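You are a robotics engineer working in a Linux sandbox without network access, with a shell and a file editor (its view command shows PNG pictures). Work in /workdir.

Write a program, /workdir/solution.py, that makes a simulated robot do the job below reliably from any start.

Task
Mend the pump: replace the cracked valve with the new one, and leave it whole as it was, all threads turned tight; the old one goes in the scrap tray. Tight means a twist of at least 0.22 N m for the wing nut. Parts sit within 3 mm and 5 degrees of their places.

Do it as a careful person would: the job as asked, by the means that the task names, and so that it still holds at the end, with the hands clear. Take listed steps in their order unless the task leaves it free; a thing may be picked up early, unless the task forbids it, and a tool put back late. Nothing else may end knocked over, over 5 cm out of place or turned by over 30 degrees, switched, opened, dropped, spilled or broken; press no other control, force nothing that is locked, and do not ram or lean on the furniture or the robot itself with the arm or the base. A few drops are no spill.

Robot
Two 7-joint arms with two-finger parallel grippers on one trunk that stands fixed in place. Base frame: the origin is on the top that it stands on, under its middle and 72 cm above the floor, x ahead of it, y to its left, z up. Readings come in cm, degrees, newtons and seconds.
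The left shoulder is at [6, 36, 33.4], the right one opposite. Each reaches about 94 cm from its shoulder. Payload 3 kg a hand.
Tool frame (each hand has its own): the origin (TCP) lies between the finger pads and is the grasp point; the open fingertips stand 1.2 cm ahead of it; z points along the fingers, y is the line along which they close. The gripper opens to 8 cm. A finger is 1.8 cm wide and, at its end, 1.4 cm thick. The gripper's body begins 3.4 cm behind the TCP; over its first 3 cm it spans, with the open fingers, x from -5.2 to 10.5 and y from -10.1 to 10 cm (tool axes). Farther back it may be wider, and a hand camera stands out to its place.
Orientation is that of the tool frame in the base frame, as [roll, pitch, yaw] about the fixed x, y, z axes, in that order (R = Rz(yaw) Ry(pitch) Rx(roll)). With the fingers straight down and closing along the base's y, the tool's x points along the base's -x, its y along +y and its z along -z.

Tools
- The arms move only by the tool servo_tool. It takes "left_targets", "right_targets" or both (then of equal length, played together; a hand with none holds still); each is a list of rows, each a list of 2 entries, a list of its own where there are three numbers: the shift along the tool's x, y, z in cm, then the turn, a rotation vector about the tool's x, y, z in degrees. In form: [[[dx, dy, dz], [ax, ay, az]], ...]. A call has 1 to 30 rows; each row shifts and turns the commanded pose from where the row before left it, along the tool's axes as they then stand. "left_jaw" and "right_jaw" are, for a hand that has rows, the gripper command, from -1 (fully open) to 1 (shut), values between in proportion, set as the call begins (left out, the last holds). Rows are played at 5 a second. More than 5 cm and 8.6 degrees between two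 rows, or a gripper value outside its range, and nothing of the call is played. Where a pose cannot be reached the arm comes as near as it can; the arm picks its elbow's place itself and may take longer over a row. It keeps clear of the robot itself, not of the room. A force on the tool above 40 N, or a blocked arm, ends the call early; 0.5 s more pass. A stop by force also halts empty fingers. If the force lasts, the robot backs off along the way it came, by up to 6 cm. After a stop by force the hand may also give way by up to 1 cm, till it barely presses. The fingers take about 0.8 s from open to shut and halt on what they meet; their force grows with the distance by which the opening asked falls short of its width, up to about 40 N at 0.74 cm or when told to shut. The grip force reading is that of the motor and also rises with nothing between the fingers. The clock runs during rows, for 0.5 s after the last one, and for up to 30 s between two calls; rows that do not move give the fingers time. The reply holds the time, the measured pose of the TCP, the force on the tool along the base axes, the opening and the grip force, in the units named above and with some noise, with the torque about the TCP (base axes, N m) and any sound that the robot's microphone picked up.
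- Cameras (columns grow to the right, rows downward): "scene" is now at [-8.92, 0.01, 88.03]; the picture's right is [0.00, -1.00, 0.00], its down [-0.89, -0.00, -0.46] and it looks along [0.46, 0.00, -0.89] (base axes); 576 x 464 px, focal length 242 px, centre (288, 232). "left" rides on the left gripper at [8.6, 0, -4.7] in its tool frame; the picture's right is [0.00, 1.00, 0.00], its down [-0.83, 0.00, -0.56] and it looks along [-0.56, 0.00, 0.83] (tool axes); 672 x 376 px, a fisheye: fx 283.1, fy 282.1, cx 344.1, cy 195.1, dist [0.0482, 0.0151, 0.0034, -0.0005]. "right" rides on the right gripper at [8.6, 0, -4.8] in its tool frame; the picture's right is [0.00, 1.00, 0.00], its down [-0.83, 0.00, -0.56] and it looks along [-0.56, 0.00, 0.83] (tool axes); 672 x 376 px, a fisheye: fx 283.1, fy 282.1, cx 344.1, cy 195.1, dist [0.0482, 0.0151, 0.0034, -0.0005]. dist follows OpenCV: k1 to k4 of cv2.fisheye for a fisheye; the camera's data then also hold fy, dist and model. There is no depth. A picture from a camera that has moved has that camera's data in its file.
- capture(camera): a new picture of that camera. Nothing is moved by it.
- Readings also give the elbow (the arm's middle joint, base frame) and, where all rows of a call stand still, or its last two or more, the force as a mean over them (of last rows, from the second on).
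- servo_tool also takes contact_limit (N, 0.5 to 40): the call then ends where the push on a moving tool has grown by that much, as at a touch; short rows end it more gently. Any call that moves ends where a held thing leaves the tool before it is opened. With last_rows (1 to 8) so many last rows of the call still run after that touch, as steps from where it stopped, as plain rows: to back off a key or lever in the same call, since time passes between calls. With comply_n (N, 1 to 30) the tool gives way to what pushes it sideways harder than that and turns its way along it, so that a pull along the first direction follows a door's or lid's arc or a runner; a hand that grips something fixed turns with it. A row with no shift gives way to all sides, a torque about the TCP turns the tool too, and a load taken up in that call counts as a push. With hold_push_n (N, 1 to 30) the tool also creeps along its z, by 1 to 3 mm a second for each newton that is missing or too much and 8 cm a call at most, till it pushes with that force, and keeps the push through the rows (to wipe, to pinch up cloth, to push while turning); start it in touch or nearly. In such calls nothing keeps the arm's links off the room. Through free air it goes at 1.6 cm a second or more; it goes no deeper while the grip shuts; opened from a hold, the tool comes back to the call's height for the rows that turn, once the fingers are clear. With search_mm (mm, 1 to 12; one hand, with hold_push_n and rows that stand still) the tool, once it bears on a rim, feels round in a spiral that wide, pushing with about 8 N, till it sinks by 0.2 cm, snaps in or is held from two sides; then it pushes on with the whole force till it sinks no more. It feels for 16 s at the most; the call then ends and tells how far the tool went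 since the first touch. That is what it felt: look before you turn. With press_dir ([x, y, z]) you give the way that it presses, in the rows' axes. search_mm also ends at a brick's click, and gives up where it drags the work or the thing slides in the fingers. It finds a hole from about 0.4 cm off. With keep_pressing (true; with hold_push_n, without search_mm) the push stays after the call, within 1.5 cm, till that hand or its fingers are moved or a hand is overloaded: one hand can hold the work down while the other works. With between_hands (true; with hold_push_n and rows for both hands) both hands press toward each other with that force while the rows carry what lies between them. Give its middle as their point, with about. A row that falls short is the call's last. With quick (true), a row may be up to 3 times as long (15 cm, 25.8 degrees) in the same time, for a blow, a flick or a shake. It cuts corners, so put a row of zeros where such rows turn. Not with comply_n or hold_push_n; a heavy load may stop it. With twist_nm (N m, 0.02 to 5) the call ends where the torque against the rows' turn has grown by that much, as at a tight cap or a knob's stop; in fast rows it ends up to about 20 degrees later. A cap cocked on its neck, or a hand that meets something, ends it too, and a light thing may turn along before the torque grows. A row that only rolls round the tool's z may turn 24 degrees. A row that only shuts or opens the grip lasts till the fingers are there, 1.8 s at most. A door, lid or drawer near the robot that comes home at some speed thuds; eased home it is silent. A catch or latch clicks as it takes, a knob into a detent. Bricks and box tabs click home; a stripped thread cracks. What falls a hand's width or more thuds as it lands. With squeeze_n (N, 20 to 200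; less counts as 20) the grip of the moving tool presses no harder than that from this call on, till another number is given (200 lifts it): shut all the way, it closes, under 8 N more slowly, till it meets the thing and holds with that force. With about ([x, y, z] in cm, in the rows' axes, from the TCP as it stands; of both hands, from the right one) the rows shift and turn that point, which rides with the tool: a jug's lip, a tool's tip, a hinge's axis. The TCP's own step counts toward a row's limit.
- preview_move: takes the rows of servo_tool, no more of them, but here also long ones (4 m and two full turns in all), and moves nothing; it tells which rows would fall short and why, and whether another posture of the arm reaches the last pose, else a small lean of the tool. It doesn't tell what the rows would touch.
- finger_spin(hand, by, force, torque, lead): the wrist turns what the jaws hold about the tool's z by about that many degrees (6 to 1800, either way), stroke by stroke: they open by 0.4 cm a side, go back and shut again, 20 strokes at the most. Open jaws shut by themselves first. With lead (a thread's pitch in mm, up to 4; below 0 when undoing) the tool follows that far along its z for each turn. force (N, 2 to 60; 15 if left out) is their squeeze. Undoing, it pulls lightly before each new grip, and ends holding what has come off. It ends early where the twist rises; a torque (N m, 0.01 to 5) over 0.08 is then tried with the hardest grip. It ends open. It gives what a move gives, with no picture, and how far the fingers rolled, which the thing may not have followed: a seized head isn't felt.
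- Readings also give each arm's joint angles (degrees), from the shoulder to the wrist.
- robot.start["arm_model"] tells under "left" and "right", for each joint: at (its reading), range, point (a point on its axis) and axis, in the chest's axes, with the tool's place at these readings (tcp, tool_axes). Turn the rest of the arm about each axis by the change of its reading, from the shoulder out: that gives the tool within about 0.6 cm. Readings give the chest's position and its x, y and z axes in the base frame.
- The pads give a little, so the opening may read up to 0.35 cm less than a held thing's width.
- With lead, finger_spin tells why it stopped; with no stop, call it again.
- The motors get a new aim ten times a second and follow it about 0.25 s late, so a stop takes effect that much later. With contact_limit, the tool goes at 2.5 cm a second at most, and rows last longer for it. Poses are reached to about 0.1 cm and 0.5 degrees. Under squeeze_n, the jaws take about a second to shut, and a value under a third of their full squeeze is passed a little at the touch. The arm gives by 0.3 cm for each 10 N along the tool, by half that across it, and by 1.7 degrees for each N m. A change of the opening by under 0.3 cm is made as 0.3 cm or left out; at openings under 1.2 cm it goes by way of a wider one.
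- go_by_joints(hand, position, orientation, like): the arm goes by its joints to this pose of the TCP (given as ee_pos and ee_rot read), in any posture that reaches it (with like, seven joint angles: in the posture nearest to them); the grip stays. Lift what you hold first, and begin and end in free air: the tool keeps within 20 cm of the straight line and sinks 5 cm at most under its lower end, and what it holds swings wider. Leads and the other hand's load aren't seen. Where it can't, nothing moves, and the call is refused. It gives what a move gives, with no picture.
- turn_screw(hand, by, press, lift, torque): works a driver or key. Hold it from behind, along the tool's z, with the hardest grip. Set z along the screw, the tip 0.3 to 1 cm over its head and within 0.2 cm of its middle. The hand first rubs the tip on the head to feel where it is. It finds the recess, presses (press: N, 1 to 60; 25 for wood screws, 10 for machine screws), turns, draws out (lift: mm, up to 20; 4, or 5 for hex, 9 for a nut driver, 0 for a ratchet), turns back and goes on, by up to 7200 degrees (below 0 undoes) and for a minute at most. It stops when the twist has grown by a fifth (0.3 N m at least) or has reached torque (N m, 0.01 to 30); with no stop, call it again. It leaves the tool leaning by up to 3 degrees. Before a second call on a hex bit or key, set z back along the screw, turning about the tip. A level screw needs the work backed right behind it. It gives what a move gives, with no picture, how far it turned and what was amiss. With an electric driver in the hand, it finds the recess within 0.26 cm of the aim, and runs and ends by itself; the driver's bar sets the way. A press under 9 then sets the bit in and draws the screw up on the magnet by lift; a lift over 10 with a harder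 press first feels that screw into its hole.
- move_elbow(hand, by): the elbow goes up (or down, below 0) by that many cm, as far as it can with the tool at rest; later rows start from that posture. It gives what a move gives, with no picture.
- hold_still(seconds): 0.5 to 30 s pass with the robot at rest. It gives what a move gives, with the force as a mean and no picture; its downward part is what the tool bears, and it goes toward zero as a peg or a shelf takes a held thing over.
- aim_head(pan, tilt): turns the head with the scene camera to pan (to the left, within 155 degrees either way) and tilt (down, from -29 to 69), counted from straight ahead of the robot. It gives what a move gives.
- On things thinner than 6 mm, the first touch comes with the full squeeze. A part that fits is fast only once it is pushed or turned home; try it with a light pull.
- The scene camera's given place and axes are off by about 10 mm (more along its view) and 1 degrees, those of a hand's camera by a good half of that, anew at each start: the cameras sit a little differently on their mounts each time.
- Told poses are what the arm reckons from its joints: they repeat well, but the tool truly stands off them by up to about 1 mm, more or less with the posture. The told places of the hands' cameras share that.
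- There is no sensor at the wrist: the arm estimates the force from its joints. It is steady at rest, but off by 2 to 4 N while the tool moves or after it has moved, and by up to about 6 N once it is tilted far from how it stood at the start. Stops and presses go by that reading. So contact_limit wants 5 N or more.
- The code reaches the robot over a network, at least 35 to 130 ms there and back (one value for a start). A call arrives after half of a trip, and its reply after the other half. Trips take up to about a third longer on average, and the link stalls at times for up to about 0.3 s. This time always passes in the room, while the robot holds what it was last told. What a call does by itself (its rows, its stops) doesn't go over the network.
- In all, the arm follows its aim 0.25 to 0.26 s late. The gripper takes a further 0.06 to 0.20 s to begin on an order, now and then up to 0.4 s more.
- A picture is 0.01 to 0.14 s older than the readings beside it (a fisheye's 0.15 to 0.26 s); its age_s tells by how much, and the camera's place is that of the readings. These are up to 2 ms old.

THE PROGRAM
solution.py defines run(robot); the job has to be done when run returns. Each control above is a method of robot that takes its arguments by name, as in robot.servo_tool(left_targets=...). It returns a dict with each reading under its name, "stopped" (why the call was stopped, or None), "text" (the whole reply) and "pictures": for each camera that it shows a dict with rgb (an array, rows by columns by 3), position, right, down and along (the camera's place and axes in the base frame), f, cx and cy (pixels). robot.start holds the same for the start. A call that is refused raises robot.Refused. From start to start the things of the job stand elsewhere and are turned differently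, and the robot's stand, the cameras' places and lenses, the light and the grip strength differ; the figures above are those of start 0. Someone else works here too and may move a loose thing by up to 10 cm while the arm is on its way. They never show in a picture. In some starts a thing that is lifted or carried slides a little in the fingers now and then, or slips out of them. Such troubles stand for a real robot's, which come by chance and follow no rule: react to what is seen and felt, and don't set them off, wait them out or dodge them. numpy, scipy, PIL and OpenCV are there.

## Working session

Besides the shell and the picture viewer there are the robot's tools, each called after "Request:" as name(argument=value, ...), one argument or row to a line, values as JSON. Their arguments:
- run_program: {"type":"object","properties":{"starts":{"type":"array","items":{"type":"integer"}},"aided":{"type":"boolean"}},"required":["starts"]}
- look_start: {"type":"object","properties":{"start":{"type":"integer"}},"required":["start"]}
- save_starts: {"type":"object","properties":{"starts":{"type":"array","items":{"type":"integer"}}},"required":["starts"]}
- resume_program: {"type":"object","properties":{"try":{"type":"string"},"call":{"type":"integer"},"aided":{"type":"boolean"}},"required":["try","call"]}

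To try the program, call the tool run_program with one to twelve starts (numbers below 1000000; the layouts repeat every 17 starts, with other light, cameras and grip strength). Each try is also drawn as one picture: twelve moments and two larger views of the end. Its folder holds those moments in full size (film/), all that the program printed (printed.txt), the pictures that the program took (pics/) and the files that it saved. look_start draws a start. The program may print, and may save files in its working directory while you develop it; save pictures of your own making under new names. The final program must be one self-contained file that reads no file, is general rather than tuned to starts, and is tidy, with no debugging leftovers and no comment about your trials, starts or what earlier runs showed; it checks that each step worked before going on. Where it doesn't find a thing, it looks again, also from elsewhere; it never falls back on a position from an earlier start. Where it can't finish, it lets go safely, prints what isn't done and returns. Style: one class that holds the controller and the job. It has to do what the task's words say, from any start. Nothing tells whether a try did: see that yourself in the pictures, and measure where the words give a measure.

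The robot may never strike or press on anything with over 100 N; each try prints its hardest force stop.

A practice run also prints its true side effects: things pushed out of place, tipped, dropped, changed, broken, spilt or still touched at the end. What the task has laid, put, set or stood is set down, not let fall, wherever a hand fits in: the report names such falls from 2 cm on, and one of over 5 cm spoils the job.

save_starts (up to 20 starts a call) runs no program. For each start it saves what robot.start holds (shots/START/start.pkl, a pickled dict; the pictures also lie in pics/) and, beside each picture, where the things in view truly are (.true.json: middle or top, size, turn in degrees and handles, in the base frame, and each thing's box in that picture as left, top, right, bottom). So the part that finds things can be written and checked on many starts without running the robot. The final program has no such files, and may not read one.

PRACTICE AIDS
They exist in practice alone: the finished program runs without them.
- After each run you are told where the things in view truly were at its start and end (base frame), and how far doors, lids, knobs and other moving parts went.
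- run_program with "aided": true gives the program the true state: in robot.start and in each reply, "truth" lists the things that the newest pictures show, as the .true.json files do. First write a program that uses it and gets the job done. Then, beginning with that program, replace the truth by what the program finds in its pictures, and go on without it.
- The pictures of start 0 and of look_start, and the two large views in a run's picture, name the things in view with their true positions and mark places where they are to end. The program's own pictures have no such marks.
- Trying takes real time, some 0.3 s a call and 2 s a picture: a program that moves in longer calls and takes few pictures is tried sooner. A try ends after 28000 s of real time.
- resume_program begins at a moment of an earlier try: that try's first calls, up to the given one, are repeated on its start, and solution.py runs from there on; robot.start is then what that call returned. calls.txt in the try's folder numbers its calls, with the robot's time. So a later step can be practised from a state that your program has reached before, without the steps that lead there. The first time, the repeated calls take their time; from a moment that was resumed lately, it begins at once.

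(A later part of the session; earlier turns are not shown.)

```bash
cd /workdir && ls && wc -l src/*.py && cat src/build.sh && ls runs | tail -15
```

```text
__pycache__
dev
pics
runs
shots
solution.py
src
start0
  167 src/a_shapes.py
  223 src/b_vision.py
  155 src/c_arm.py
 1005 src/d_job.py
   99 src/z_dev.py
 1649 total
#!/bin/sh
# build.sh [dev [experiment.py]]
cd /workdir
cat src/a_shapes.py src/b_vision.py src/c_arm.py src/d_job.py > solution.py
[ "$1" = dev ] && cat src/z_dev.py >> solution.py
[ -n "$2" ] && cat "$2" >> solution.py
python -m py_compile solution.py && echo built $1 $(wc -l < solution.py) lines
025_start155
026_start146
027_start146
028_start102
028_start110
028_start115
028_start132
028_start146
028_start148
028_start151
028_start155
028_start156
028_start157
028_start158
028_start159
```

```bash
cd /workdir && cat src/d_job.py | head -420
```

```text
# -------------------------------------------------------------------------------------------- job

# seat: its pose in the pump; entry, clear: how far above that it first touches, and is free to travel;
# height, yaws, pitches: where and how the hand takes it; opening, width: of the jaws before and on it;
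# aside: where the arm would like to put it meanwhile
Part = namedtuple('Part', 'seat entry clear height yaws pitches opening width aside')
VALVE = Part(pose(z=5.0), 0.85, 17.0, 2.35, range(0, 360, 6), (0,), 3.8, 2.5, (28, -5))
NUT = Part(None, 0.75, 4.0, 1.5, (0, 180, 15, 165, 195, 345), (0, -10, -20), 3.2, 1.6, (34, 2))
PARTS = {
    'plunger': Part(pose(z=9.9), 10.0, 12.5, 14.9, (0, 180), (0, -12, 12), 4.5, 1.75, (42, -30)),
    'near nut': NUT._replace(seat=pose(-ROD_X, 0, 19.62)),
    'far nut': NUT._replace(seat=pose(ROD_X, 0, 19.62)),
    'barrel': Part(pose(z=5.4), 2.35, 17.0, 12.9, (42, 138, 222, 318), (0,), 8.0, 6.1, (41, -9)),
    'old valve': VALVE,
    'new valve': VALVE,
}
# rests: the tilts, and the spins about its own axis, with which a fallen part can lie;
# waists: up to each tilt, the points at which it can be taken in a makeshift grip; opening: of the jaws over the table
Loose = namedtuple('Loose', 'rests waists opening')
COLLAR, SPOUT, FOOT = (0, 0, 12.9), (0, 5.3, 12.2), (0, 0, 1.2)  # of the barrel
LOOSE = {
    'plunger': Loose([(85, spin) for spin in (0, 30, -30, 60, -60)], {15: [], 180: [(0, 0, 7.0), (0, 0, 0.75)]}, 6.0),
    'nut': Loose([(90, 0), (90, 14), (90, -14), (114, 0), (180, 0)],
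                 {15: [(0, 0, 1.1)], 150: [(0, 0, 1.7)], 180: [(0, 0, 0.8)]}, 5.5),
    'barrel': Loose([(70, 129), (70, -129), (87, 15), (87, -15), (180, 0)],
                    {15: [], 78: [COLLAR, (0, 0, 3.5)], 150: [SPOUT, (0, 0, 3.5)], 180: [FOOT]}, 8.0),
    'valve': Loose([(131, 0), (180, 0)], {15: [], 180: [(0, 0, 0.2)]}, 7.0),
}
NUTS = ('near nut', 'far nut')
BIG = ('plunger', 'barrel', 'board', 'foot', 'leaflet')
MODELS.update({name: MODELS['nut'] for name in NUTS})
YOKE_TOP, NUT_TURNS = 18.9, 6.03
WING_PLAY = 24  # how far the pads slide round a nut's hub before they meet its wings
FLOORS = {'board': ((9.46, 5.46), 1.74), 'tray': ((5.6, 4.6), 0.4)}  # half sizes and heights
# how far a fit may shift and turn a thing from where it is expected
ON_TABLE, LYING = (1, 1, 0.01, 0.1, 0.1, 5), (1, 1, 0.1, 4, 4, 5)
IN_SEAT, IN_HAND = (0.1, 0.1, 0.05, 0.3, 0.3, 3), (0.02, 0.05, 0.2, 1.5, 1.5, 2)
MOUNT_PLAY = (0.06, 0.06, 0.06, 0.1, 0.1, 0.1)  # how far the hand's camera may be off once it is calibrated
LEAST_SCORE, LEAST_SHARE, LEAST_ROOM = 0.2, 0.45, -0.3
FEET = ((6, -36), (-2, -36), (6, 36), (-2, 36))
TRIES = 5


def kind(name):
    return name.split()[-1]


@lru_cache
def grips_for(name, pitches=None, rolls=(0,)):
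    """The poses of the tool in a part's frame from which it can be taken, and what each one's lean costs."""
    part = PARTS[name]
    ways = [(yaw, pitch, roll) for pitch in pitches or part.pitches for roll in rolls for yaw in part.yaws]
    return [hand_at((0, 0, part.height), *way) for way in ways], [0.06 * np.hypot(*way[1:]) for way in ways]


def tipping(place, hand):
    """The hand's poses as it tips the fallen barrel over its rim: from its head onto its back, or from its back onto
    its foot. The hand turns along only over the dead point; for the rest, the barrel swings between the pads."""
    if tilt_of(place) > 150:
        axis, rim, turn, dead = -place[:3, 0], apply(place, (0, -3.08, 14.5)), 92, (0, 30)
    else:
        axis = unit(np.cross(place[:3, 2], (0, 0, 1)))
        rim, turn, dead = place[:3, 3] + 2.5 * np.cross(place[:3, 2], axis), tilt_of(place), (15, 62)
    return [nudged(hand, np.r_[apply(pose(*rim, *angle * axis), hand[:3, 3] - rim) - hand[:3, 3],
                               (np.clip(angle, *dead) - dead[0]) * axis]) for angle in np.linspace(0, turn, 13)[1:]]


class PumpMender:
    """Moves the robot, keeps track of where things are, and does the job step by step."""

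    def __init__(self, robot):
        self.robot = robot
        self.state = dict(robot.start)
        self.hand, self.other_hand = 'right', 'left'
        self.limits = np.array(robot.start['arm_model']['right']['range'])
        self.mounts = {'scene': np.eye(4), 'right': np.eye(4)}  # how each camera sits off its told place
        self.table_tints = {}
        self.skins = {name: np.concatenate([skin(part.corners, 0.7) for part in model])
                      for name, model in MODELS.items()}
        self.skins['tray'] = self.skins['tray'][(np.abs(self.skins['tray'][:, :2]) > (5.5, 4.5)).any(1)]
        self.places = {}  # the pose of each thing that is known to rest somewhere
        self.released = {}  # where each part left the fingers, till it has been seen again
        self.parked = []  # which part was put aside where; a new place is preferred the next time
        self.upset = set()  # the parts that may have fallen over
        self.slipped = set()  # the parts that fell and have not been taken again
        self.fitted = ['board', 'foot', 'old valve', 'barrel', *NUTS, 'plunger']
        self.seat_grips = {'nut': grips_for('far nut')[0][:2]}  # the grips with which parts go into the pump
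        self.held = None
        self.grip = None  # the tool's pose in the frame of what it holds
        self.held_width = 0.0
        self.bare = None  # spots on the table with nothing near them
        self.wall = np.inf  # how far ahead the table ends
        self.trail = [self.tool]  # the way by which the hand came

    # ------------------------------------------------------------------------------------- moving

    @property
    def tool(self):
        frame = pose(*self.state[f'{self.hand}_ee_pos'])
        frame[:3, :3] = Rotation.from_euler('xyz', self.state[f'{self.hand}_ee_rot'], degrees=True).as_matrix()
        return sided(self.hand, frame)

    @property
    def joints(self):
        return np.array(self.state[f'{self.hand}_joint angles'], float)

    @property
    def other_joints(self):
        return np.array(self.state[f'{self.other_hand}_joint angles'], float)

    @property
    def width(self):
        return self.state[f'{self.hand}_grip_width']

    def call(self, control, **arguments):
        """Uses one of the robot's controls; gives the reason if it was stopped, and notices a lost load."""
        reply = getattr(self.robot, control)(**arguments)
        self.state.update(reply)
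        stopped = reply.get('stopped')
        if self.held and (self.width < self.held_width / 2 or 'left the tool' in str(stopped)):
            self.upset.add(self.held)
            self.slipped.add(self.held)
            raise RuntimeError(f'the {self.release()} slipped out of the fingers')
        return stopped

    def release(self):
        """Notes that the held part is no longer held; gives its name."""
        name, self.held = self.held, None
        self.released[name] = self.tool @ inv(self.grip)
        return name

    def rows(self, poses):
        return [twist(sided(self.hand, inv(before) @ after)).reshape(2, 3).tolist()
                for before, after in zip([self.tool, *poses], poses)]

    def play(self, poses, opening=None, **options):
        """Takes the tool through the poses, and the jaws to an opening; gives the reason if it was stopped."""
        rows, stopped = self.rows(poses), None
        if opening is not None:
            options[f'{self.hand}_jaw'] = 1 - min(opening, 8.0) / 4
        while rows and not stopped:
            stopped = self.call('servo_tool', **{f'{self.hand}_targets': rows[:30]}, **options)
            rows = rows[30:]
        return stopped

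    def move(self, target, step=4.0, **options):
        """A straight move that has to arrive."""
        self.travel(straight(self.tool, target, step), **options)

    def travel(self, poses, **options):
        stopped = self.play(poses, **options)
        distance, angle = apart(self.tool, poses[-1])
        if stopped or distance > 1.0 or angle > 4.0:
            raise RuntimeError(f'the hand did not get where it should ({stopped or "out of reach"})')

    def settle(self, target, within=0.15):
        """Comes to a pose in free air, till the fingertips or the foot of their load are so near their place."""
        foot = inv(self.grip) if self.held else np.eye(4)
        for _ in range(8):
            miss = (self.tool @ foot - target @ foot)[:3, 3]
            if np.linalg.norm(miss * (1, 1, 0.3)) < within and apart(self.tool, target)[1] < 4 * within + 0.4:
                return
            self.move(target, 2.0)

    def rise(self, height):
        self.move(up(self.tool, height), 2.0)

    def set_jaws(self, opening):
        if abs(opening - self.width) > 0.2:
            self.play([self.tool], opening)

    def go_by_joints(self, hand, frame, joints):
        frame = sided(hand, frame)
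        angles = Rotation.from_matrix(frame[:3, :3]).as_euler('xyz', degrees=True)
        if self.call('go_by_joints', hand=hand, position=frame[:3, 3].tolist(), orientation=angles.tolist(),
                     like=[float(angle) for angle in joints]):
            raise RuntimeError(f'the {hand} arm was stopped')

    def raise_elbow(self):
        """Brings the elbow back over the line from shoulder to wrist, bit by bit, with the tool at rest."""
        tool = self.tool[None]
        goal = follow(np.array([rough_posture(self.tool)]), tool, self.limits, 25)[0][0]
        goal[6] = self.joints[6] + wrap(goal[6] - self.joints[6])
        for steps_left in range(round(np.abs(goal - self.joints).max() / 15), 0, -1):
            joints, there = follow(self.joints[None] + (goal - self.joints) / steps_left, tool, self.limits, 8)
            if not there[0] or self.room(joints, self.width, ())[0] < 0.5:
                return
            with suppress(self.robot.Refused):
                self.go_by_joints(self.hand, tool[0], joints[0])

    def park_left_arm(self):
        """Draws the left arm in, raises it and turns its slim side to the pump."""
        turn = -bearing(self.seat('far nut')[:3, 3] - LEFT_SHOULDER) - 10
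        for joints in ((0, -50, 0, 140, 0, 90, 0), (turn, -35, 0, 55, 0, 60, 0)):
            self.go_by_joints('left', link_frames(joints)[8], joints)

    def change_hands(self):
        """Draws the working arm aside and lets the other one take over. The left arm is the mirror image of
        the right one, so while it works, all poses are kept mirrored."""
        if self.tool[2, 3] < 70:
            spots = [[hand_at((36, -26, z), yaw)] for z in (42, 48) for yaw in range(0, 360, 45)]
            self.reach(spots, [0] * len(spots), self.width)
        self.hand, self.other_hand = self.other_hand, self.hand
        for poses in (self.places, self.released):
            poses.update({name: sided('left', frame) @ pose(rz=180) for name, frame in poses.items()})
        self.bare = self.bare * (1, -1, 1)
        self.trail = [self.tool]
        if self.hand == 'right':
            self.park_left_arm()

    # ----------------------------------------------------------------------------------- planning

    def surface(self, without=()):
        return cKDTree(np.concatenate([apply(frame, self.skins[name]) for name, frame in self.places.items()
                                       if name not in without] + [np.full((1, 3), 1e3)]))

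    def room(self, joints, opening, touching):
        """The room that each posture has to spare; an elbow that swings far out counts as a lack of it.
        The fingers and their load may touch the things so named."""
        def to_points(tree, centres, radii):
            return (tree.query(centres, distance_upper_bound=11)[0] - radii).min(-1)

        def to_balls(mine, centres, radii):
            own = balls[:, mine]
            squares = ((own ** 2).sum(-1)[..., None] + (centres ** 2).sum(-1)[..., None, :]
                       - 2 * own @ np.swapaxes(centres, -1, -2))
            return (np.sqrt(squares.clip(0)) - BALL_RADIUS[mine, None] - radii).min((1, 2))

        frames = link_frames(joints)
        balls = ball_centres(frames)
        outer, inner = BALL_LINK >= 3, BALL_LINK <= 2
        tips = np.array([(0, side * (opening / 2 + y), z) for side in (-1, 1) for y, z in ((0.7, 0.3), (1.3, -1.7))])
        load = apply(frames[:, 8], apply(inv(self.grip), self.skins[self.held][::12]) if self.held else tips)
        other = ball_centres(MIRROR @ link_frames(self.other_joints))
        return np.min([to_points(self.surface(), balls[:, outer], BALL_RADIUS[outer] + 0.4),
                       to_points(self.surface(touching), apply(frames[:, 8], tips), 1.1),
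                       to_points(self.surface(touching), load, 0.8),
                       to_points(MAST_SURFACE, load, 0.8),
                       load[..., 2].min(1) + (4 if 'table' in touching else -1),
                       to_points(MAST_SURFACE, balls[:, outer], BALL_RADIUS[outer] - 0.3),
                       (balls[:, outer, 2] - BALL_RADIUS[outer]).min(1),
                       self.wall - np.c_[balls[..., 0] + BALL_RADIUS, load[..., 0]].max(1),
                       (75 - np.abs(joints[:, 2])) / 10,
                       to_balls(outer, other, BALL_RADIUS + 1.8),
                       to_balls(BALL_LINK >= 5, balls[:, inner], BALL_RADIUS[inner] + 1.8)], 0).clip(max=4)

    def rehearse(self, joints, routes, opening, touching=(), first_rounds=4):
        """The room at each pose of each route, from these postures on; below 0 where it is out of reach."""
        postures, reached = [], []
        for index in range(max(map(len, routes))):
            targets = np.array([route[min(index, len(route) - 1)] for route in routes])
            joints, there = follow(joints, targets, self.limits, 4 if index else first_rounds)
            postures.append(joints)
            reached.append(there)
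        postures, reached = np.stack(postures, 1), np.stack(reached, 1)
        rooms = np.full(reached.shape, -9.0)
        whole = np.flatnonzero(reached.all(1))
        for some in np.array_split(whole, whole.size * reached.shape[1] // 400 + 1) if whole.size else ():
            rooms[some] = self.room(postures[some].reshape(-1, 7), opening, touching).reshape(len(some), -1)
        return rooms

    def in_reach(self, poses):
        """Asks the robot whether it can play these poses."""
        some = poses[::-(len(poses) // 30 + 1)][::-1]
        return 'fall short' not in self.robot.preview_move(**{f'{self.hand}_targets': self.rows(some)})['text']

    def way_to(self, target, room_there):
        """The roomiest short way to a pose, a low one with a load, or None; it may be as narrow as its ends are.
        If there is none from here, the hand first goes part of the way back by which it came."""
        least = min(0.1, room_there, self.room(self.joints[None], self.width, ())[0]) - 0.1
        back = straight(self.tool, self.trail[-1]) + self.trail[:len(self.trail) // 3:-1]
        for lead in ([self.tool], back):
            turn = wrap(heading(target) - heading(lead[-1]))
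            ends = lead[-1][2, 3], target[2, 3]
            ways = [lead + swing_over(lead[-1], target, turn, height, bulge)
                    for turn in (turn, turn - np.copysign(360, turn)) if abs(turn) < 330
                    for height in (min(ends), *np.arange(max(ends), 52, 7)) for bulge in (0, 10, 20)]
            rooms = self.rehearse(np.tile(self.joints, (len(ways), 1)), ways, self.width)
            costs = [((4 - room[:len(way)]) ** 2).sum() + len(way) + 4 * bool(self.held) * np.mean(way, 0)[2, 3]
                     for room, way in zip(rooms, ways)]
            for index in [index for index in np.argsort(costs) if rooms[index].min() >= least][:4]:
                if self.in_reach(ways[index]):
                    return ways[index]
        return None

    def rooms_along(self, routes, opening, touching):
        """The least room along each route, for an arm that begins it with the elbow up."""
        joints = np.array([rough_posture(route[0]) for route in routes])
        return self.rehearse(joints, routes, opening, touching, 25).min(1)

    def approach(self, routes, costs, opening, touching=()):
        """Takes the hand to the first pose of the best route that is clear all along; gives its index, or None."""
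        def room_from_here(route):
            return self.rehearse(self.joints[None], [route], opening, touching).min()

        rooms = self.rooms_along(routes, opening, touching)
        costs = np.add(costs, [wrist_strain(route[0]) for route in routes])
        for index in np.argsort(costs - rooms.clip(max=2.5) - 30 * rooms.clip(max=0.3))[:12]:
            way = rooms[index] >= LEAST_ROOM and self.way_to(routes[index][0], rooms[index])
            if not way:
                continue
            self.trail = [self.tool]
            self.travel(way, opening=None if self.held else opening)
            self.trail = way
            if abs(self.joints[2]) > 25 or room_from_here(routes[index]) < min(rooms[index], 1.2) - 0.2:
                self.raise_elbow()
            if room_from_here(routes[index]) >= LEAST_ROOM and self.in_reach(routes[index]):
                return index
        return None

    def reach(self, routes, costs, opening, touching=()):
        """Like approach, where the job cannot go on otherwise."""
        index = self.approach(routes, costs, opening, touching)
        if index is None:
            raise RuntimeError('the arm has no clear way there')
        return index

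    # ------------------------------------------------------------------------------------- seeing

    def look(self, camera='right'):
        """A new picture, with what of the robot may be in it."""
        if camera == 'right':
            self.call('hold_still', seconds=0.5)
        self.call('capture', camera=camera)
        lens = self.state['pictures'][camera]
        told = pose(*lens['position'])
        told[:3, :3] = Rotation.from_matrix(np.transpose([lens['right'], lens['down'], lens['along']])).as_matrix()
        last = 5 if camera == 'right' else 8
        robot = [*MAST, *(apply(self.tool @ pose(rz=side) @ pose(y=self.width / 2), part.corners)
                          for side in (0, 180) for part in MODELS['finger'])]
        for frames in (link_frames(self.joints), MIRROR @ link_frames(self.other_joints)):
            robot += [centre + radius * BALL_CORNERS
                      for centre, radius, link in zip(ball_centres(frames), BALL_RADIUS, BALL_LINK) if 0 < link <= last]
        image = cv2.GaussianBlur(lens['rgb'].astype(np.float32), (0, 0), 0.6)
        view = self.screened(View(lens, told @ self.mounts[camera], image, None, robot, None))
        if camera not in self.table_tints:
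            cells, seen = in_sight(view, lattice((20, 28, 0), 1) + (22, -10, 0))
            self.table_tints[camera] = np.median(tints(image[cells][seen]), 0)
        return view._replace(colours=colour_chances(image, self.table_tints[camera], 25 if camera == 'right' else 7))

    def screened(self, view, without=(), before=None):
        """The view with the robot and the known things marked as hiding what is behind them:
        all but those named, and only what is nearer than the pose before, if that is given."""
        things = dict(self.places, **({self.held: self.tool @ inv(self.grip)} if self.held else {}))
        clouds = view.robot + [apply(frame, part.corners) for name, frame in things.items() if name not in without
                               for part in MODELS[name]]
        eye = view.camera[:3, 3]
        limit = np.inf if before is None else np.linalg.norm(before[:3, 3] - eye)
        near = [cloud for cloud in clouds if np.linalg.norm(cloud.mean(0) - eye) < limit]
        return view._replace(hidden=shadow_mask(view.lens, view.camera, near))

    def pump_model(self):
        return [part for name in self.fitted if name in BIG
                for part in placed(MODELS[name], PARTS[name].seat if name in PARTS else np.eye(4))]

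    def seat(self, name):
        return self.places['foot'] @ PARTS[name].seat

    def place_pump(self, frame):
        """Notes where the pump is, and with it the parts that are in it."""
        change = frame @ inv(self.places['foot']) if 'foot' in self.places else None
        for name in self.fitted:
            seat = PARTS[name].seat if name in PARTS else np.eye(4)
            self.places[name] = frame @ seat if change is None else change @ self.places[name]

    def sight_pump(self, view):
        """Corrects the pump's place for the posture that the arm has now."""
        foot = self.places['foot']
        frame, _, share = fit(self.pump_model(), foot, [self.screened(view, self.fitted, foot)],
                              (0.05, 0.05, 0.001, 0.01, 0.01, 0.1), reaches=(4, 3, 2, 2))
        if share > LEAST_SHARE:
            self.place_pump(frame)

    def sight_load(self, view):
        """Checks how the held part sits in the fingers: it may have slid down, and a big one may have swung too."""
        view = self.screened(view, [self.held, *self.places], self.tool @ inv(self.grip))
        view = view._replace(camera=inv(self.tool) @ view.camera)
        model = placed(MODELS[self.held], inv(self.grip))
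        guesses = [pose(*-slide * self.tool[2, :3]) for slide in (0, 0.25, 0.5, 0.75, 1.0)]
        if self.held in BIG:
            swung = [slid @ pose(ry=swing, rz=turn)
                     for slid, swing, turn in product(guesses[::2], range(-35, 36, 7), (0, -8, 8))]
            guesses.append(locate(model, swung, (0, 0, 0), 0.2, [(0, 7, 0), (0, 0, 8)], view, IN_HAND, 4).frame)
        shares = [fit(model, guess, [view], IN_HAND, MOUNT_PLAY)[2] for guess in guesses]
        best = np.argmax(shares) if max(shares) > max(shares[0] + 0.1, 0.4 if self.held == 'barrel' else 0.6) else 0
        self.grip = self.grip @ inv(fit(model, guesses[best], [view], IN_HAND)[0])

    def sight_seat(self, name, view):
        """Looks whether a part is on its seat in the pump, and notes its pose if so."""
        self.sight_pump(view)
        seat = self.seat(name)
        view = self.screened(view, [name, *self.fitted], seat)
        heights, yaws, turn = (0,), (0,), 0 if kind(name) == 'valve' else 3
        if name in NUTS:
            known = bearing((inv(seat) @ self.places.get(name, seat))[:3, 0])
            heights, yaws, turn = (0, YOKE_TOP - seat[2, 3]), known + np.arange(-90, 90, 10), 10
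        found = max((locate(MODELS[name], [up(seat, height) @ pose(rz=yaw) for yaw in yaws], (0.15, 0.15, 0), 0.15,
                            [(0, 0, turn)], view, IN_SEAT) for height in heights), key=merit)
        if found.score > LEAST_SCORE and found.share > LEAST_SHARE:
            self.places[name] = found.frame @ pose(rz=flap_turn(view, found.frame) if name == 'new valve' else 0)
            return True
        return False

    def resting(self, name, turn, spot):
        """The pose of a thing that is turned so, with its middle over a spot and its lowest point on it."""
        points = apply(turn, self.skins[name])
        return pose(*np.subtract(spot, (*points.mean(0)[:2], points[:, 2].min()))) @ turn

    def floor(self, point):
        """The height of what is under a point: the pump's board, the tray's floor or the table."""
        under = [height for name, (size, height) in FLOORS.items()
                 if name in self.places and (np.abs(apply(inv(self.places[name]), point)[:2]) < size).all()]
        return max(under, default=0.0)

    def seek(self, name, view, spot, spans):
        """The best fit of a thing that rests near a spot in any way that it can; its frame is at its middle."""
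        middle = pose(*self.skins[name].mean(0))
        yaws = {'barrel': range(0, 360, 12), 'leaflet': range(30, 151, 8)}.get(name, range(0, 180, 12))
        rests = [[pose(rz=yaw) for yaw in ((0,) if kind(name) == 'valve' else yaws)]]
```

```bash
cd /workdir && sed -n 420,720p src/d_job.py
```

```text
        rests = [[pose(rz=yaw) for yaw in ((0,) if kind(name) == 'valve' else yaws)]]
        rests += [[pose(rz=yaw) @ pose(rx=tilt) @ pose(rz=spin) for yaw in range(0, 360, 15)]
                  for tilt, spin in (LOOSE[kind(name)].rests if name in self.upset else ())]
        model, step = placed(MODELS[name], inv(middle)), {'leaflet': 1.5, 'nut': 0.3}.get(kind(name), 0.5)
        return max((locate(model, [self.resting(name, turn, spot) @ middle for turn in turns], spans, step,
                           [(0, 0, 12)], view, LYING if name in self.upset else ON_TABLE, 6 if turns is rests[0] else 3)
                    for turns in rests), key=merit)

    def sight(self, name, view, last=None, span=0.0):
        """Looks for a thing on the table, anywhere or within a span of its last pose, and notes its pose if found."""
        middle = self.skins[name].mean(0)
        spot = apply(last, middle) if span else np.array((28.0, 25 if name == 'leaflet' else -5, 0))
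        level = self.floor(spot) if span and name in PARTS else 0.0
        view = self.screened(view, [name, *(FLOORS if name in self.upset else ['tray'])],
                             last if 0 < span < 5 else None)
        found = self.seek(name, view, (*spot[:2], level), (span, span, 0) if span else (33, 45, 0))
        ray = view.camera[:3, 3] - found.frame[:3, 3]
        for height in [height for _, height in FLOORS.values()] + [0.0] if name in PARTS else ():
            spot = found.frame[:3, 3] + ray * (height - level) / ray[2]
            if self.floor(spot) == height:
                found = found if height == level else self.seek(name, view, (*spot[:2], height), (1, 1, 0))
                level = height
                break
        frame = found.frame @ pose(*-middle)
        around = apply(frame, self.skins[name])
        around = around[around[:, 2] < around[:, 2].min() + 0.3] * (1, 1, 0)
        cells, seen = in_sight(view, around + 3 * unit(around - found.frame[:3, 3] * (1, 1, 0)))
        on_table = span or level or (view.colours['table'][cells][seen] > 0.5).sum() > 0.4 * seen.sum()
        at_feet = min(np.linalg.norm(frame[:2, 3] - foot) for foot in FEET) < 9
        least_score, least_share = ((0.25, 0.65) if name in self.upset else (0.38, 0.6) if name == 'tray' and not span
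                                    else (LEAST_SCORE, LEAST_SHARE))
        if at_feet or not on_table or found.score < least_score or found.share < least_share:
            return False
        if tilt_of(frame) < 15:
            self.upset.discard(name)
            frame = pose(*frame[:2, 3], level, rz=bearing(frame[:3, 0]))
            if name == 'new valve':
                frame = frame @ pose(rz=flap_turn(view, frame))
            elif span and name != 'barrel':
                turn = bearing(last[:3, 0]) - bearing(frame[:3, 0])
                frame = frame @ pose(rz=turn if name == 'old valve' else 180 * round(turn / 180))
        self.places[name] = frame
        return True

    def outlooks(self, name, last):
        """Views of the table: from the hand round a pose, if one is given, and then from farther off.
        The head's camera helps, except with a fallen part, for which it is too coarse."""
        near = [] if last is None else [(*last[:2, 3], 22, heading(self.tool) + turn) for turn in (0, 120, -120)]
        wide = [(22, -13, 32, 170), (24, 9, 32, 120), (38, -12, 32, 0), (29, -33, 32, 260), (37, 16, 32, 50)]
        if last is None:
            yield self.look('scene')
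        for x, y, z, yaw in near + wide:
            spots = [[hand_at((x, y, z + higher), yaw + turn) @ pose(x=8)] for higher in (0, 6, 12) for turn in (0, -25, 25)]
            if self.approach(spots, 0.5 * np.arange(9), self.width) is not None:
                yield self.look()
                if name not in self.upset:
                    yield self.look('scene')

    def find(self, name, last=None):
        """Looks for a thing from here if it was here last, and then all over the table."""
        if last is not None:
            view, has_fallen = self.look(), name in self.upset and name in self.released
            if not has_fallen and self.sight(name, view, last, 2):
                return
            self.upset.update({name} & set(PARTS))
            if self.sight(name, view, last, 13):
                return
        if not any(self.sight(name, view) for view in self.outlooks(name, last)):
            raise RuntimeError(f'cannot find the {name}')

    def trace(self, name):
        """Finds a part that has left the fingers: in its seat if it was over that, else on the table."""
        last, seat = self.released[name], self.seat(name)
        if level_gap(last, seat) < 2.5:
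            for _ in range(3):
                if level_gap(self.tool, seat) < 3 and self.sight_seat(name, self.look()):
                    self.fitted.append(name)
                    self.upset.discard(name)
                    break
                turns = np.arange(0, 360, 20)
                self.reach([[hand_at(seat[:3, 3] + (0, 0, PARTS[name].height + 4), heading(self.tool) + turn)]
                            for turn in turns], 0.05 * np.abs(np.abs(wrap(turns)) - 50), PARTS[name].opening)
            else:
                self.upset.add(name)
        if name not in self.fitted:
            self.find(name, last)
        del self.released[name]

    # ---------------------------------------------------------------------------------- surveying

    def find_pump(self):
        """Finds the pump roughly with the head's camera; gives that view."""
        pan, tilt = self.state['head pan, tilt']
        for aim in (None, (0, 65), (30, 60), (-30, 60)):
            if aim:
                self.call('aim_head', pan=aim[0], tilt=aim[1])
            view = self.look('scene')
            view = view._replace(hidden=shadow_mask(view.lens, view.camera, view.robot[len(MAST):]))
            frame, score, _ = locate(self.pump_model(), [pose(20, 0, rz=yaw) for yaw in range(0, 360, 10)],
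                                     (26, 36, 0), 1.0, [(0, 0, 10)], view, ON_TABLE)
            if score > 0.3:
                self.place_pump(frame)
                return view
        raise RuntimeError('cannot find the pump')

    def calibrate(self):
        """Looks at the pump from several sides, and so learns its exact place and how the hand's camera sits."""
        model, views, sights = self.pump_model(), [], []
        for yaw in (70, 160, 115, 90, 180):
            above = self.places['foot'][:3, 3]
            self.reach([[hand_at(above + (0, 0, 34), yaw + turn) @ pose(x=back)]
                        for back in (4, 8, 12) for turn in (0, -15, 15)], 0.5 * np.arange(9), 8.0)
            view = self.screened(self.look(), self.fitted, self.places['foot'])
            guesses = [self.places['foot'] @ pose(rz=turn) for turn in (-8, -4, 0, 4, 8)]
            frame, score, share = locate(model, guesses, (6, 6, 2.4), 0.6, [(0, 0, 4)], view, (1, 1, 1, 1, 1, 2))
            if score > 0.3 and share > 0.6:
                views.append(view)
                sights.append(frame)
                self.place_pump(pose(*frame[:2, 3], rz=bearing(frame[:3, 0])))
            if len(views) == 3:
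                break
        else:
            raise RuntimeError('cannot see the pump well enough')

        def misfit(guess):
            corners, pump = block((-6, 6), (-3, 3), (2, 20)), pose(*guess[:2], rz=guess[2])
            return np.concatenate([guess[3:], *(6 * (apply(view.camera @ pose(*guess[3:]) @ inv(view.camera) @ frame, corners)
                                                    - apply(pump, corners)).ravel() for view, frame in zip(views, sights))])

        best = least_squares(misfit, np.r_[twist(self.places['foot'])[[0, 1, 5]], np.zeros(6)], loss='soft_l1').x
        views = [view._replace(camera=view.camera @ pose(*best[3:])) for view in views]
        frame, change, share = fit(model, pose(*best[:2], rz=best[2]), views, (1, 1, 0.001, 0.01, 0.01, 2), (0.5,) * 6)
        if share < 0.6:
            raise RuntimeError('the views of the pump do not agree')
        self.mounts['right'] = self.mounts['right'] @ pose(*best[3:]) @ pose(*change)
        self.place_pump(frame)

    def find_table(self, view):
        """Notes where the table is bare, and where it ends at the wall."""
        spots = lattice((40, 40, 0), 1) + (50, -15, 0)
        cells, seen = in_sight(self.screened(view), spots)
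        top = seen & (cv2.blur(view.colours['table'], (5, 5))[cells] > 0.2)
        self.bare = spots[cKDTree(spots[~top]).query(spots)[0] > 6]
        if not len(self.bare):
            raise RuntimeError('cannot see a free place on the table')
        self.wall = np.median([self.bare[self.bare[:, 1] == y, 0].max() for y in set(self.bare[:, 1])]) + 3

    def survey(self):
        view = self.find_pump()
        self.find_table(view)
        rough = self.places['foot']
        self.park_left_arm()
        self.calibrate()
        exact = self.places['foot']
        seen, true = (unit(apply(inv(view.camera) @ frame, (0, 0, 12))) for frame in (rough, exact))
        turn = pose(0, 0, 0, *np.degrees(np.cross(seen, true)))
        self.mounts['scene'] = self.mounts['scene'] @ turn
        view = view._replace(camera=view.camera @ turn)
        for name in ('leaflet', 'new valve', 'tray'):
            if not self.sight(name, view):
                self.find(name)
        self.find_table(view)

    # ----------------------------------------------------------------------------------- handling

    def stances(self, name, grip):
        """The poses in which a part in this grip can be left at the origin, the most upright first. Where the hand
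        cannot lean far enough, a big part is laid down, and a small one let go at a tilt, to tip onto its foot."""
        if name in BIG:
            turns = (pose(rx=tilt) @ pose(rz=spin) for tilt, spin in [(0, 0), *LOOSE[name].rests])
        else:
            axis = unit(np.cross(grip[:3, 2], (0, 0, -1)))
            turns = (pose(0, 0, 0, *angle * axis) for angle in range(0, 181, 5))
        for turn in turns:
            stance = self.resting(name, turn, (0, 0, 0))
            lift = max(0.4 - body_height(stance @ grip), -tips_height(stance @ grip), 0)
            if lift < 1.2 and tilt_of(stance @ grip) > 100:
                yield up(stance, lift)

    def holds(self, name, place):
        """The routes by which the hand can take a part that rests like this, and their costs. A lying part is best
        taken from the side of its top, so that it can then be stood up. The barrel is too heavy for that in most
        grips: its routes go on to tip it where it lies, or else it is carried as it lies."""
        routes, costs, tilt = [], [], tilt_of(place)
        if tilt < 15:
            wanted = self.seat_grips.get(kind(name), [])
            grips, leans = grips_for(name, (0, -20, 20, -30, 30, 40, 50), (0,) if name in NUTS else (0, -10, 10))
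            routes = [run_in(place @ grip) for grip in wanted + grips]
            costs = [0] * len(wanted) + [7 + lean for lean in leans]
        waists = next(points for limit, points in LOOSE[kind(name)].waists.items() if tilt <= limit)
        turns = (0, 180) if name in BIG and tilt < 165 else range(0, 360, 15)
        for waist, turn, pitch in product(waists, turns, (-25, -15, 0, 15, 30, 45, 55, 65)):
            hand = hand_at(apply(place, waist), bearing(place[:3, 2]) + turn, pitch) @ pose(z=-0.4)
            hand = up(hand, max(self.floor(hand[:3, 3]) - tips_height(hand), 0))
            grip = inv(place) @ hand
            if waist == SPOUT or waist == FOOT and abs(grip[0, 1]) > 0.98:
                routes.append(run_in(hand) + tipping(place, hand))
                costs.append(0.05 * (360 - tilt_of(hand) - tilt_of(routes[-1][-1])))
            if name != 'barrel' or waist == COLLAR or waist != SPOUT and abs(pitch) <= 15:
                stance = next(self.stances(name, grip), place)
                routes.append(run_in(hand))
                costs.append(12 + 0.3 * tilt_of(stance) + 10 * abs(grip[2, 1]) + 0.03 * abs(pitch))
        return routes, costs

    def take(self, name, goal, back=(0, 0, 1)):
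        """Comes to a part from above or from that side, shuts the fingers on it and makes sure that they hold it."""
        back, opening = np.array(back), self.width
        start = pose(*back * (back @ (self.tool - goal)[:3, 3])) @ goal
        self.settle(start)
        self.move(pose(*back * 3) @ goal, 2.0)
        stopped = self.play(straight(self.tool, goal, 1.0), contact_limit=12)
        if close(self.tool, goal, 0.4 if stopped else 1.0, 4):
            self.play([self.tool], opening=0)
            if abs(self.width - PARTS[name].width) < 0.5 or name not in self.fitted and self.width > 0.2:
                return inv(self.places[name]) @ self.tool @ pose(y=(inv(self.tool) @ goal)[1, 3])
        self.set_jaws(opening)
        self.move(start, 2.0)
        self.upset.update({name} - set(self.fitted))
        raise RuntimeError(f'the fingers missed the {name}')

    def hold(self, name, grip):
        self.held, self.grip, self.held_width = name, grip, self.width
        self.slipped.discard(name)
        del self.places[name]

    def let_go(self, way):
        """Opens the fingers and draws the hand back."""
        self.release()
        self.set_jaws(self.width + 1.8)
        self.move(self.tool @ pose(z=-way), 2.0)

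    def pick(self, name):
        """Takes a part off the table, wherever it is by now. If the right hand has no way to it even after a second
        look, it takes a tall part that stands in the way instead, or else leaves the part to the left hand."""
        stuck = 0
        for _ in range(TRIES):
            if stuck == 2:
                for other in {'barrel', 'plunger'} - {name, *self.fitted, *self.upset}:
                    if level_gap(self.places[other], self.places[name]) < 17 and (name not in BIG or name in self.upset):
                        return self.pick(other)
                self.change_hands()
            routes, costs = self.holds(name, self.places[name])
            index = self.approach(routes, costs, LOOSE[kind(name)].opening, [name, 'table'])
            if self.hand == 'right':
                self.find(name, self.places[name])
            elif index is None:
                break
            if index is None:
                stuck += 1
                continue
            near = [route for route, cost in zip(*self.holds(name, self.places[name]))
                    if abs(cost - costs[index]) < 2 and close(route[0], self.tool, 1.0, 10)]
            if near:
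                _, _, goal, *onward = min(near, key=lambda route: apart(route[0], self.tool)[1])
                self.hold(name, self.take(name, goal, -goal[:3, 2]))
                if onward:
                    self.play([part for ends in zip([self.tool, *onward], onward) for part in straight(*ends, turn=4)])
                    self.let_go(6.0)
                else:
                    self.rise(3.0)
                return
        raise RuntimeError(f'the hand cannot get at the {name}')

    def set_down(self, target):
        """Lowers the held part onto a pose that it is over, till it touches."""
        if tilt_of(target) > 5:
            self.upset.add(self.held)
        goal = target @ self.grip
        if not self.play(straight(self.tool, up(goal, 1.0), 1.0), contact_limit=15):
            self.play(straight(self.tool, up(goal, -0.05), 0.25), contact_limit=6)
        if not close(self.tool, goal, 3.0, 10):
            raise RuntimeError(f'something is in the way of the {self.held}')
        self.let_go(6.0)

    def routes_down(self, targets, height):
        """For each pose of the held part, the hand's way down to it and back out."""
        return [descent(target @ self.grip, height) + [target @ self.grip @ pose(z=-6)] for target in targets]

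    def spare_places(self):
        """Poses for the held part on bare table, and their costs: it should stand away from the rest, and be
        turned so that it can well be taken again."""
        name, spots = self.held, self.bare
        stances = list(islice(self.stances(name, self.grip), 5 if tilt_of(self.grip) < 165 else 1))
        costs = 0.1 * np.linalg.norm(spots[:, :2] - PARTS[name].aside, axis=1)
        costs += 2 * ((31 if name in BIG else 36) - np.linalg.norm(spots - SHOULDER, axis=1)).clip(0)
        costs += 2 * (spots[:, 0] + 12 - self.wall).clip(0)
        for other, place in self.places.items():
            wanted = 8 if other in NUTS and tilt_of(stances[0]) < 60 else 14
            wanted = 21 if name == 'plunger' or other in BIG and kind(name) != 'valve' else wanted
            costs = costs + (wanted - np.linalg.norm(spots[:, :2] - place[:2, 3], axis=1)).clip(0)
        for other, place in self.parked:
            costs = costs + 2 * (other == name) * (np.linalg.norm(spots[:, :2] - place[:2, 3], axis=1) < 6)
        best = np.argsort(costs)[:200:12]
        targets, totals = [], []
        for stance in stances:
            again = [run_in(self.seat_grips[kind(name)][0])]
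            if tilt_of(stance) > 60:
                routes, prices = self.holds(name, stance)
                again = [routes[index] for index in np.argsort(prices)[:4] if len(routes[index]) > 3]
            for yaw in range(0, 360, 20):
                places = [pose(*spots[index], rz=yaw) for index in best]
```

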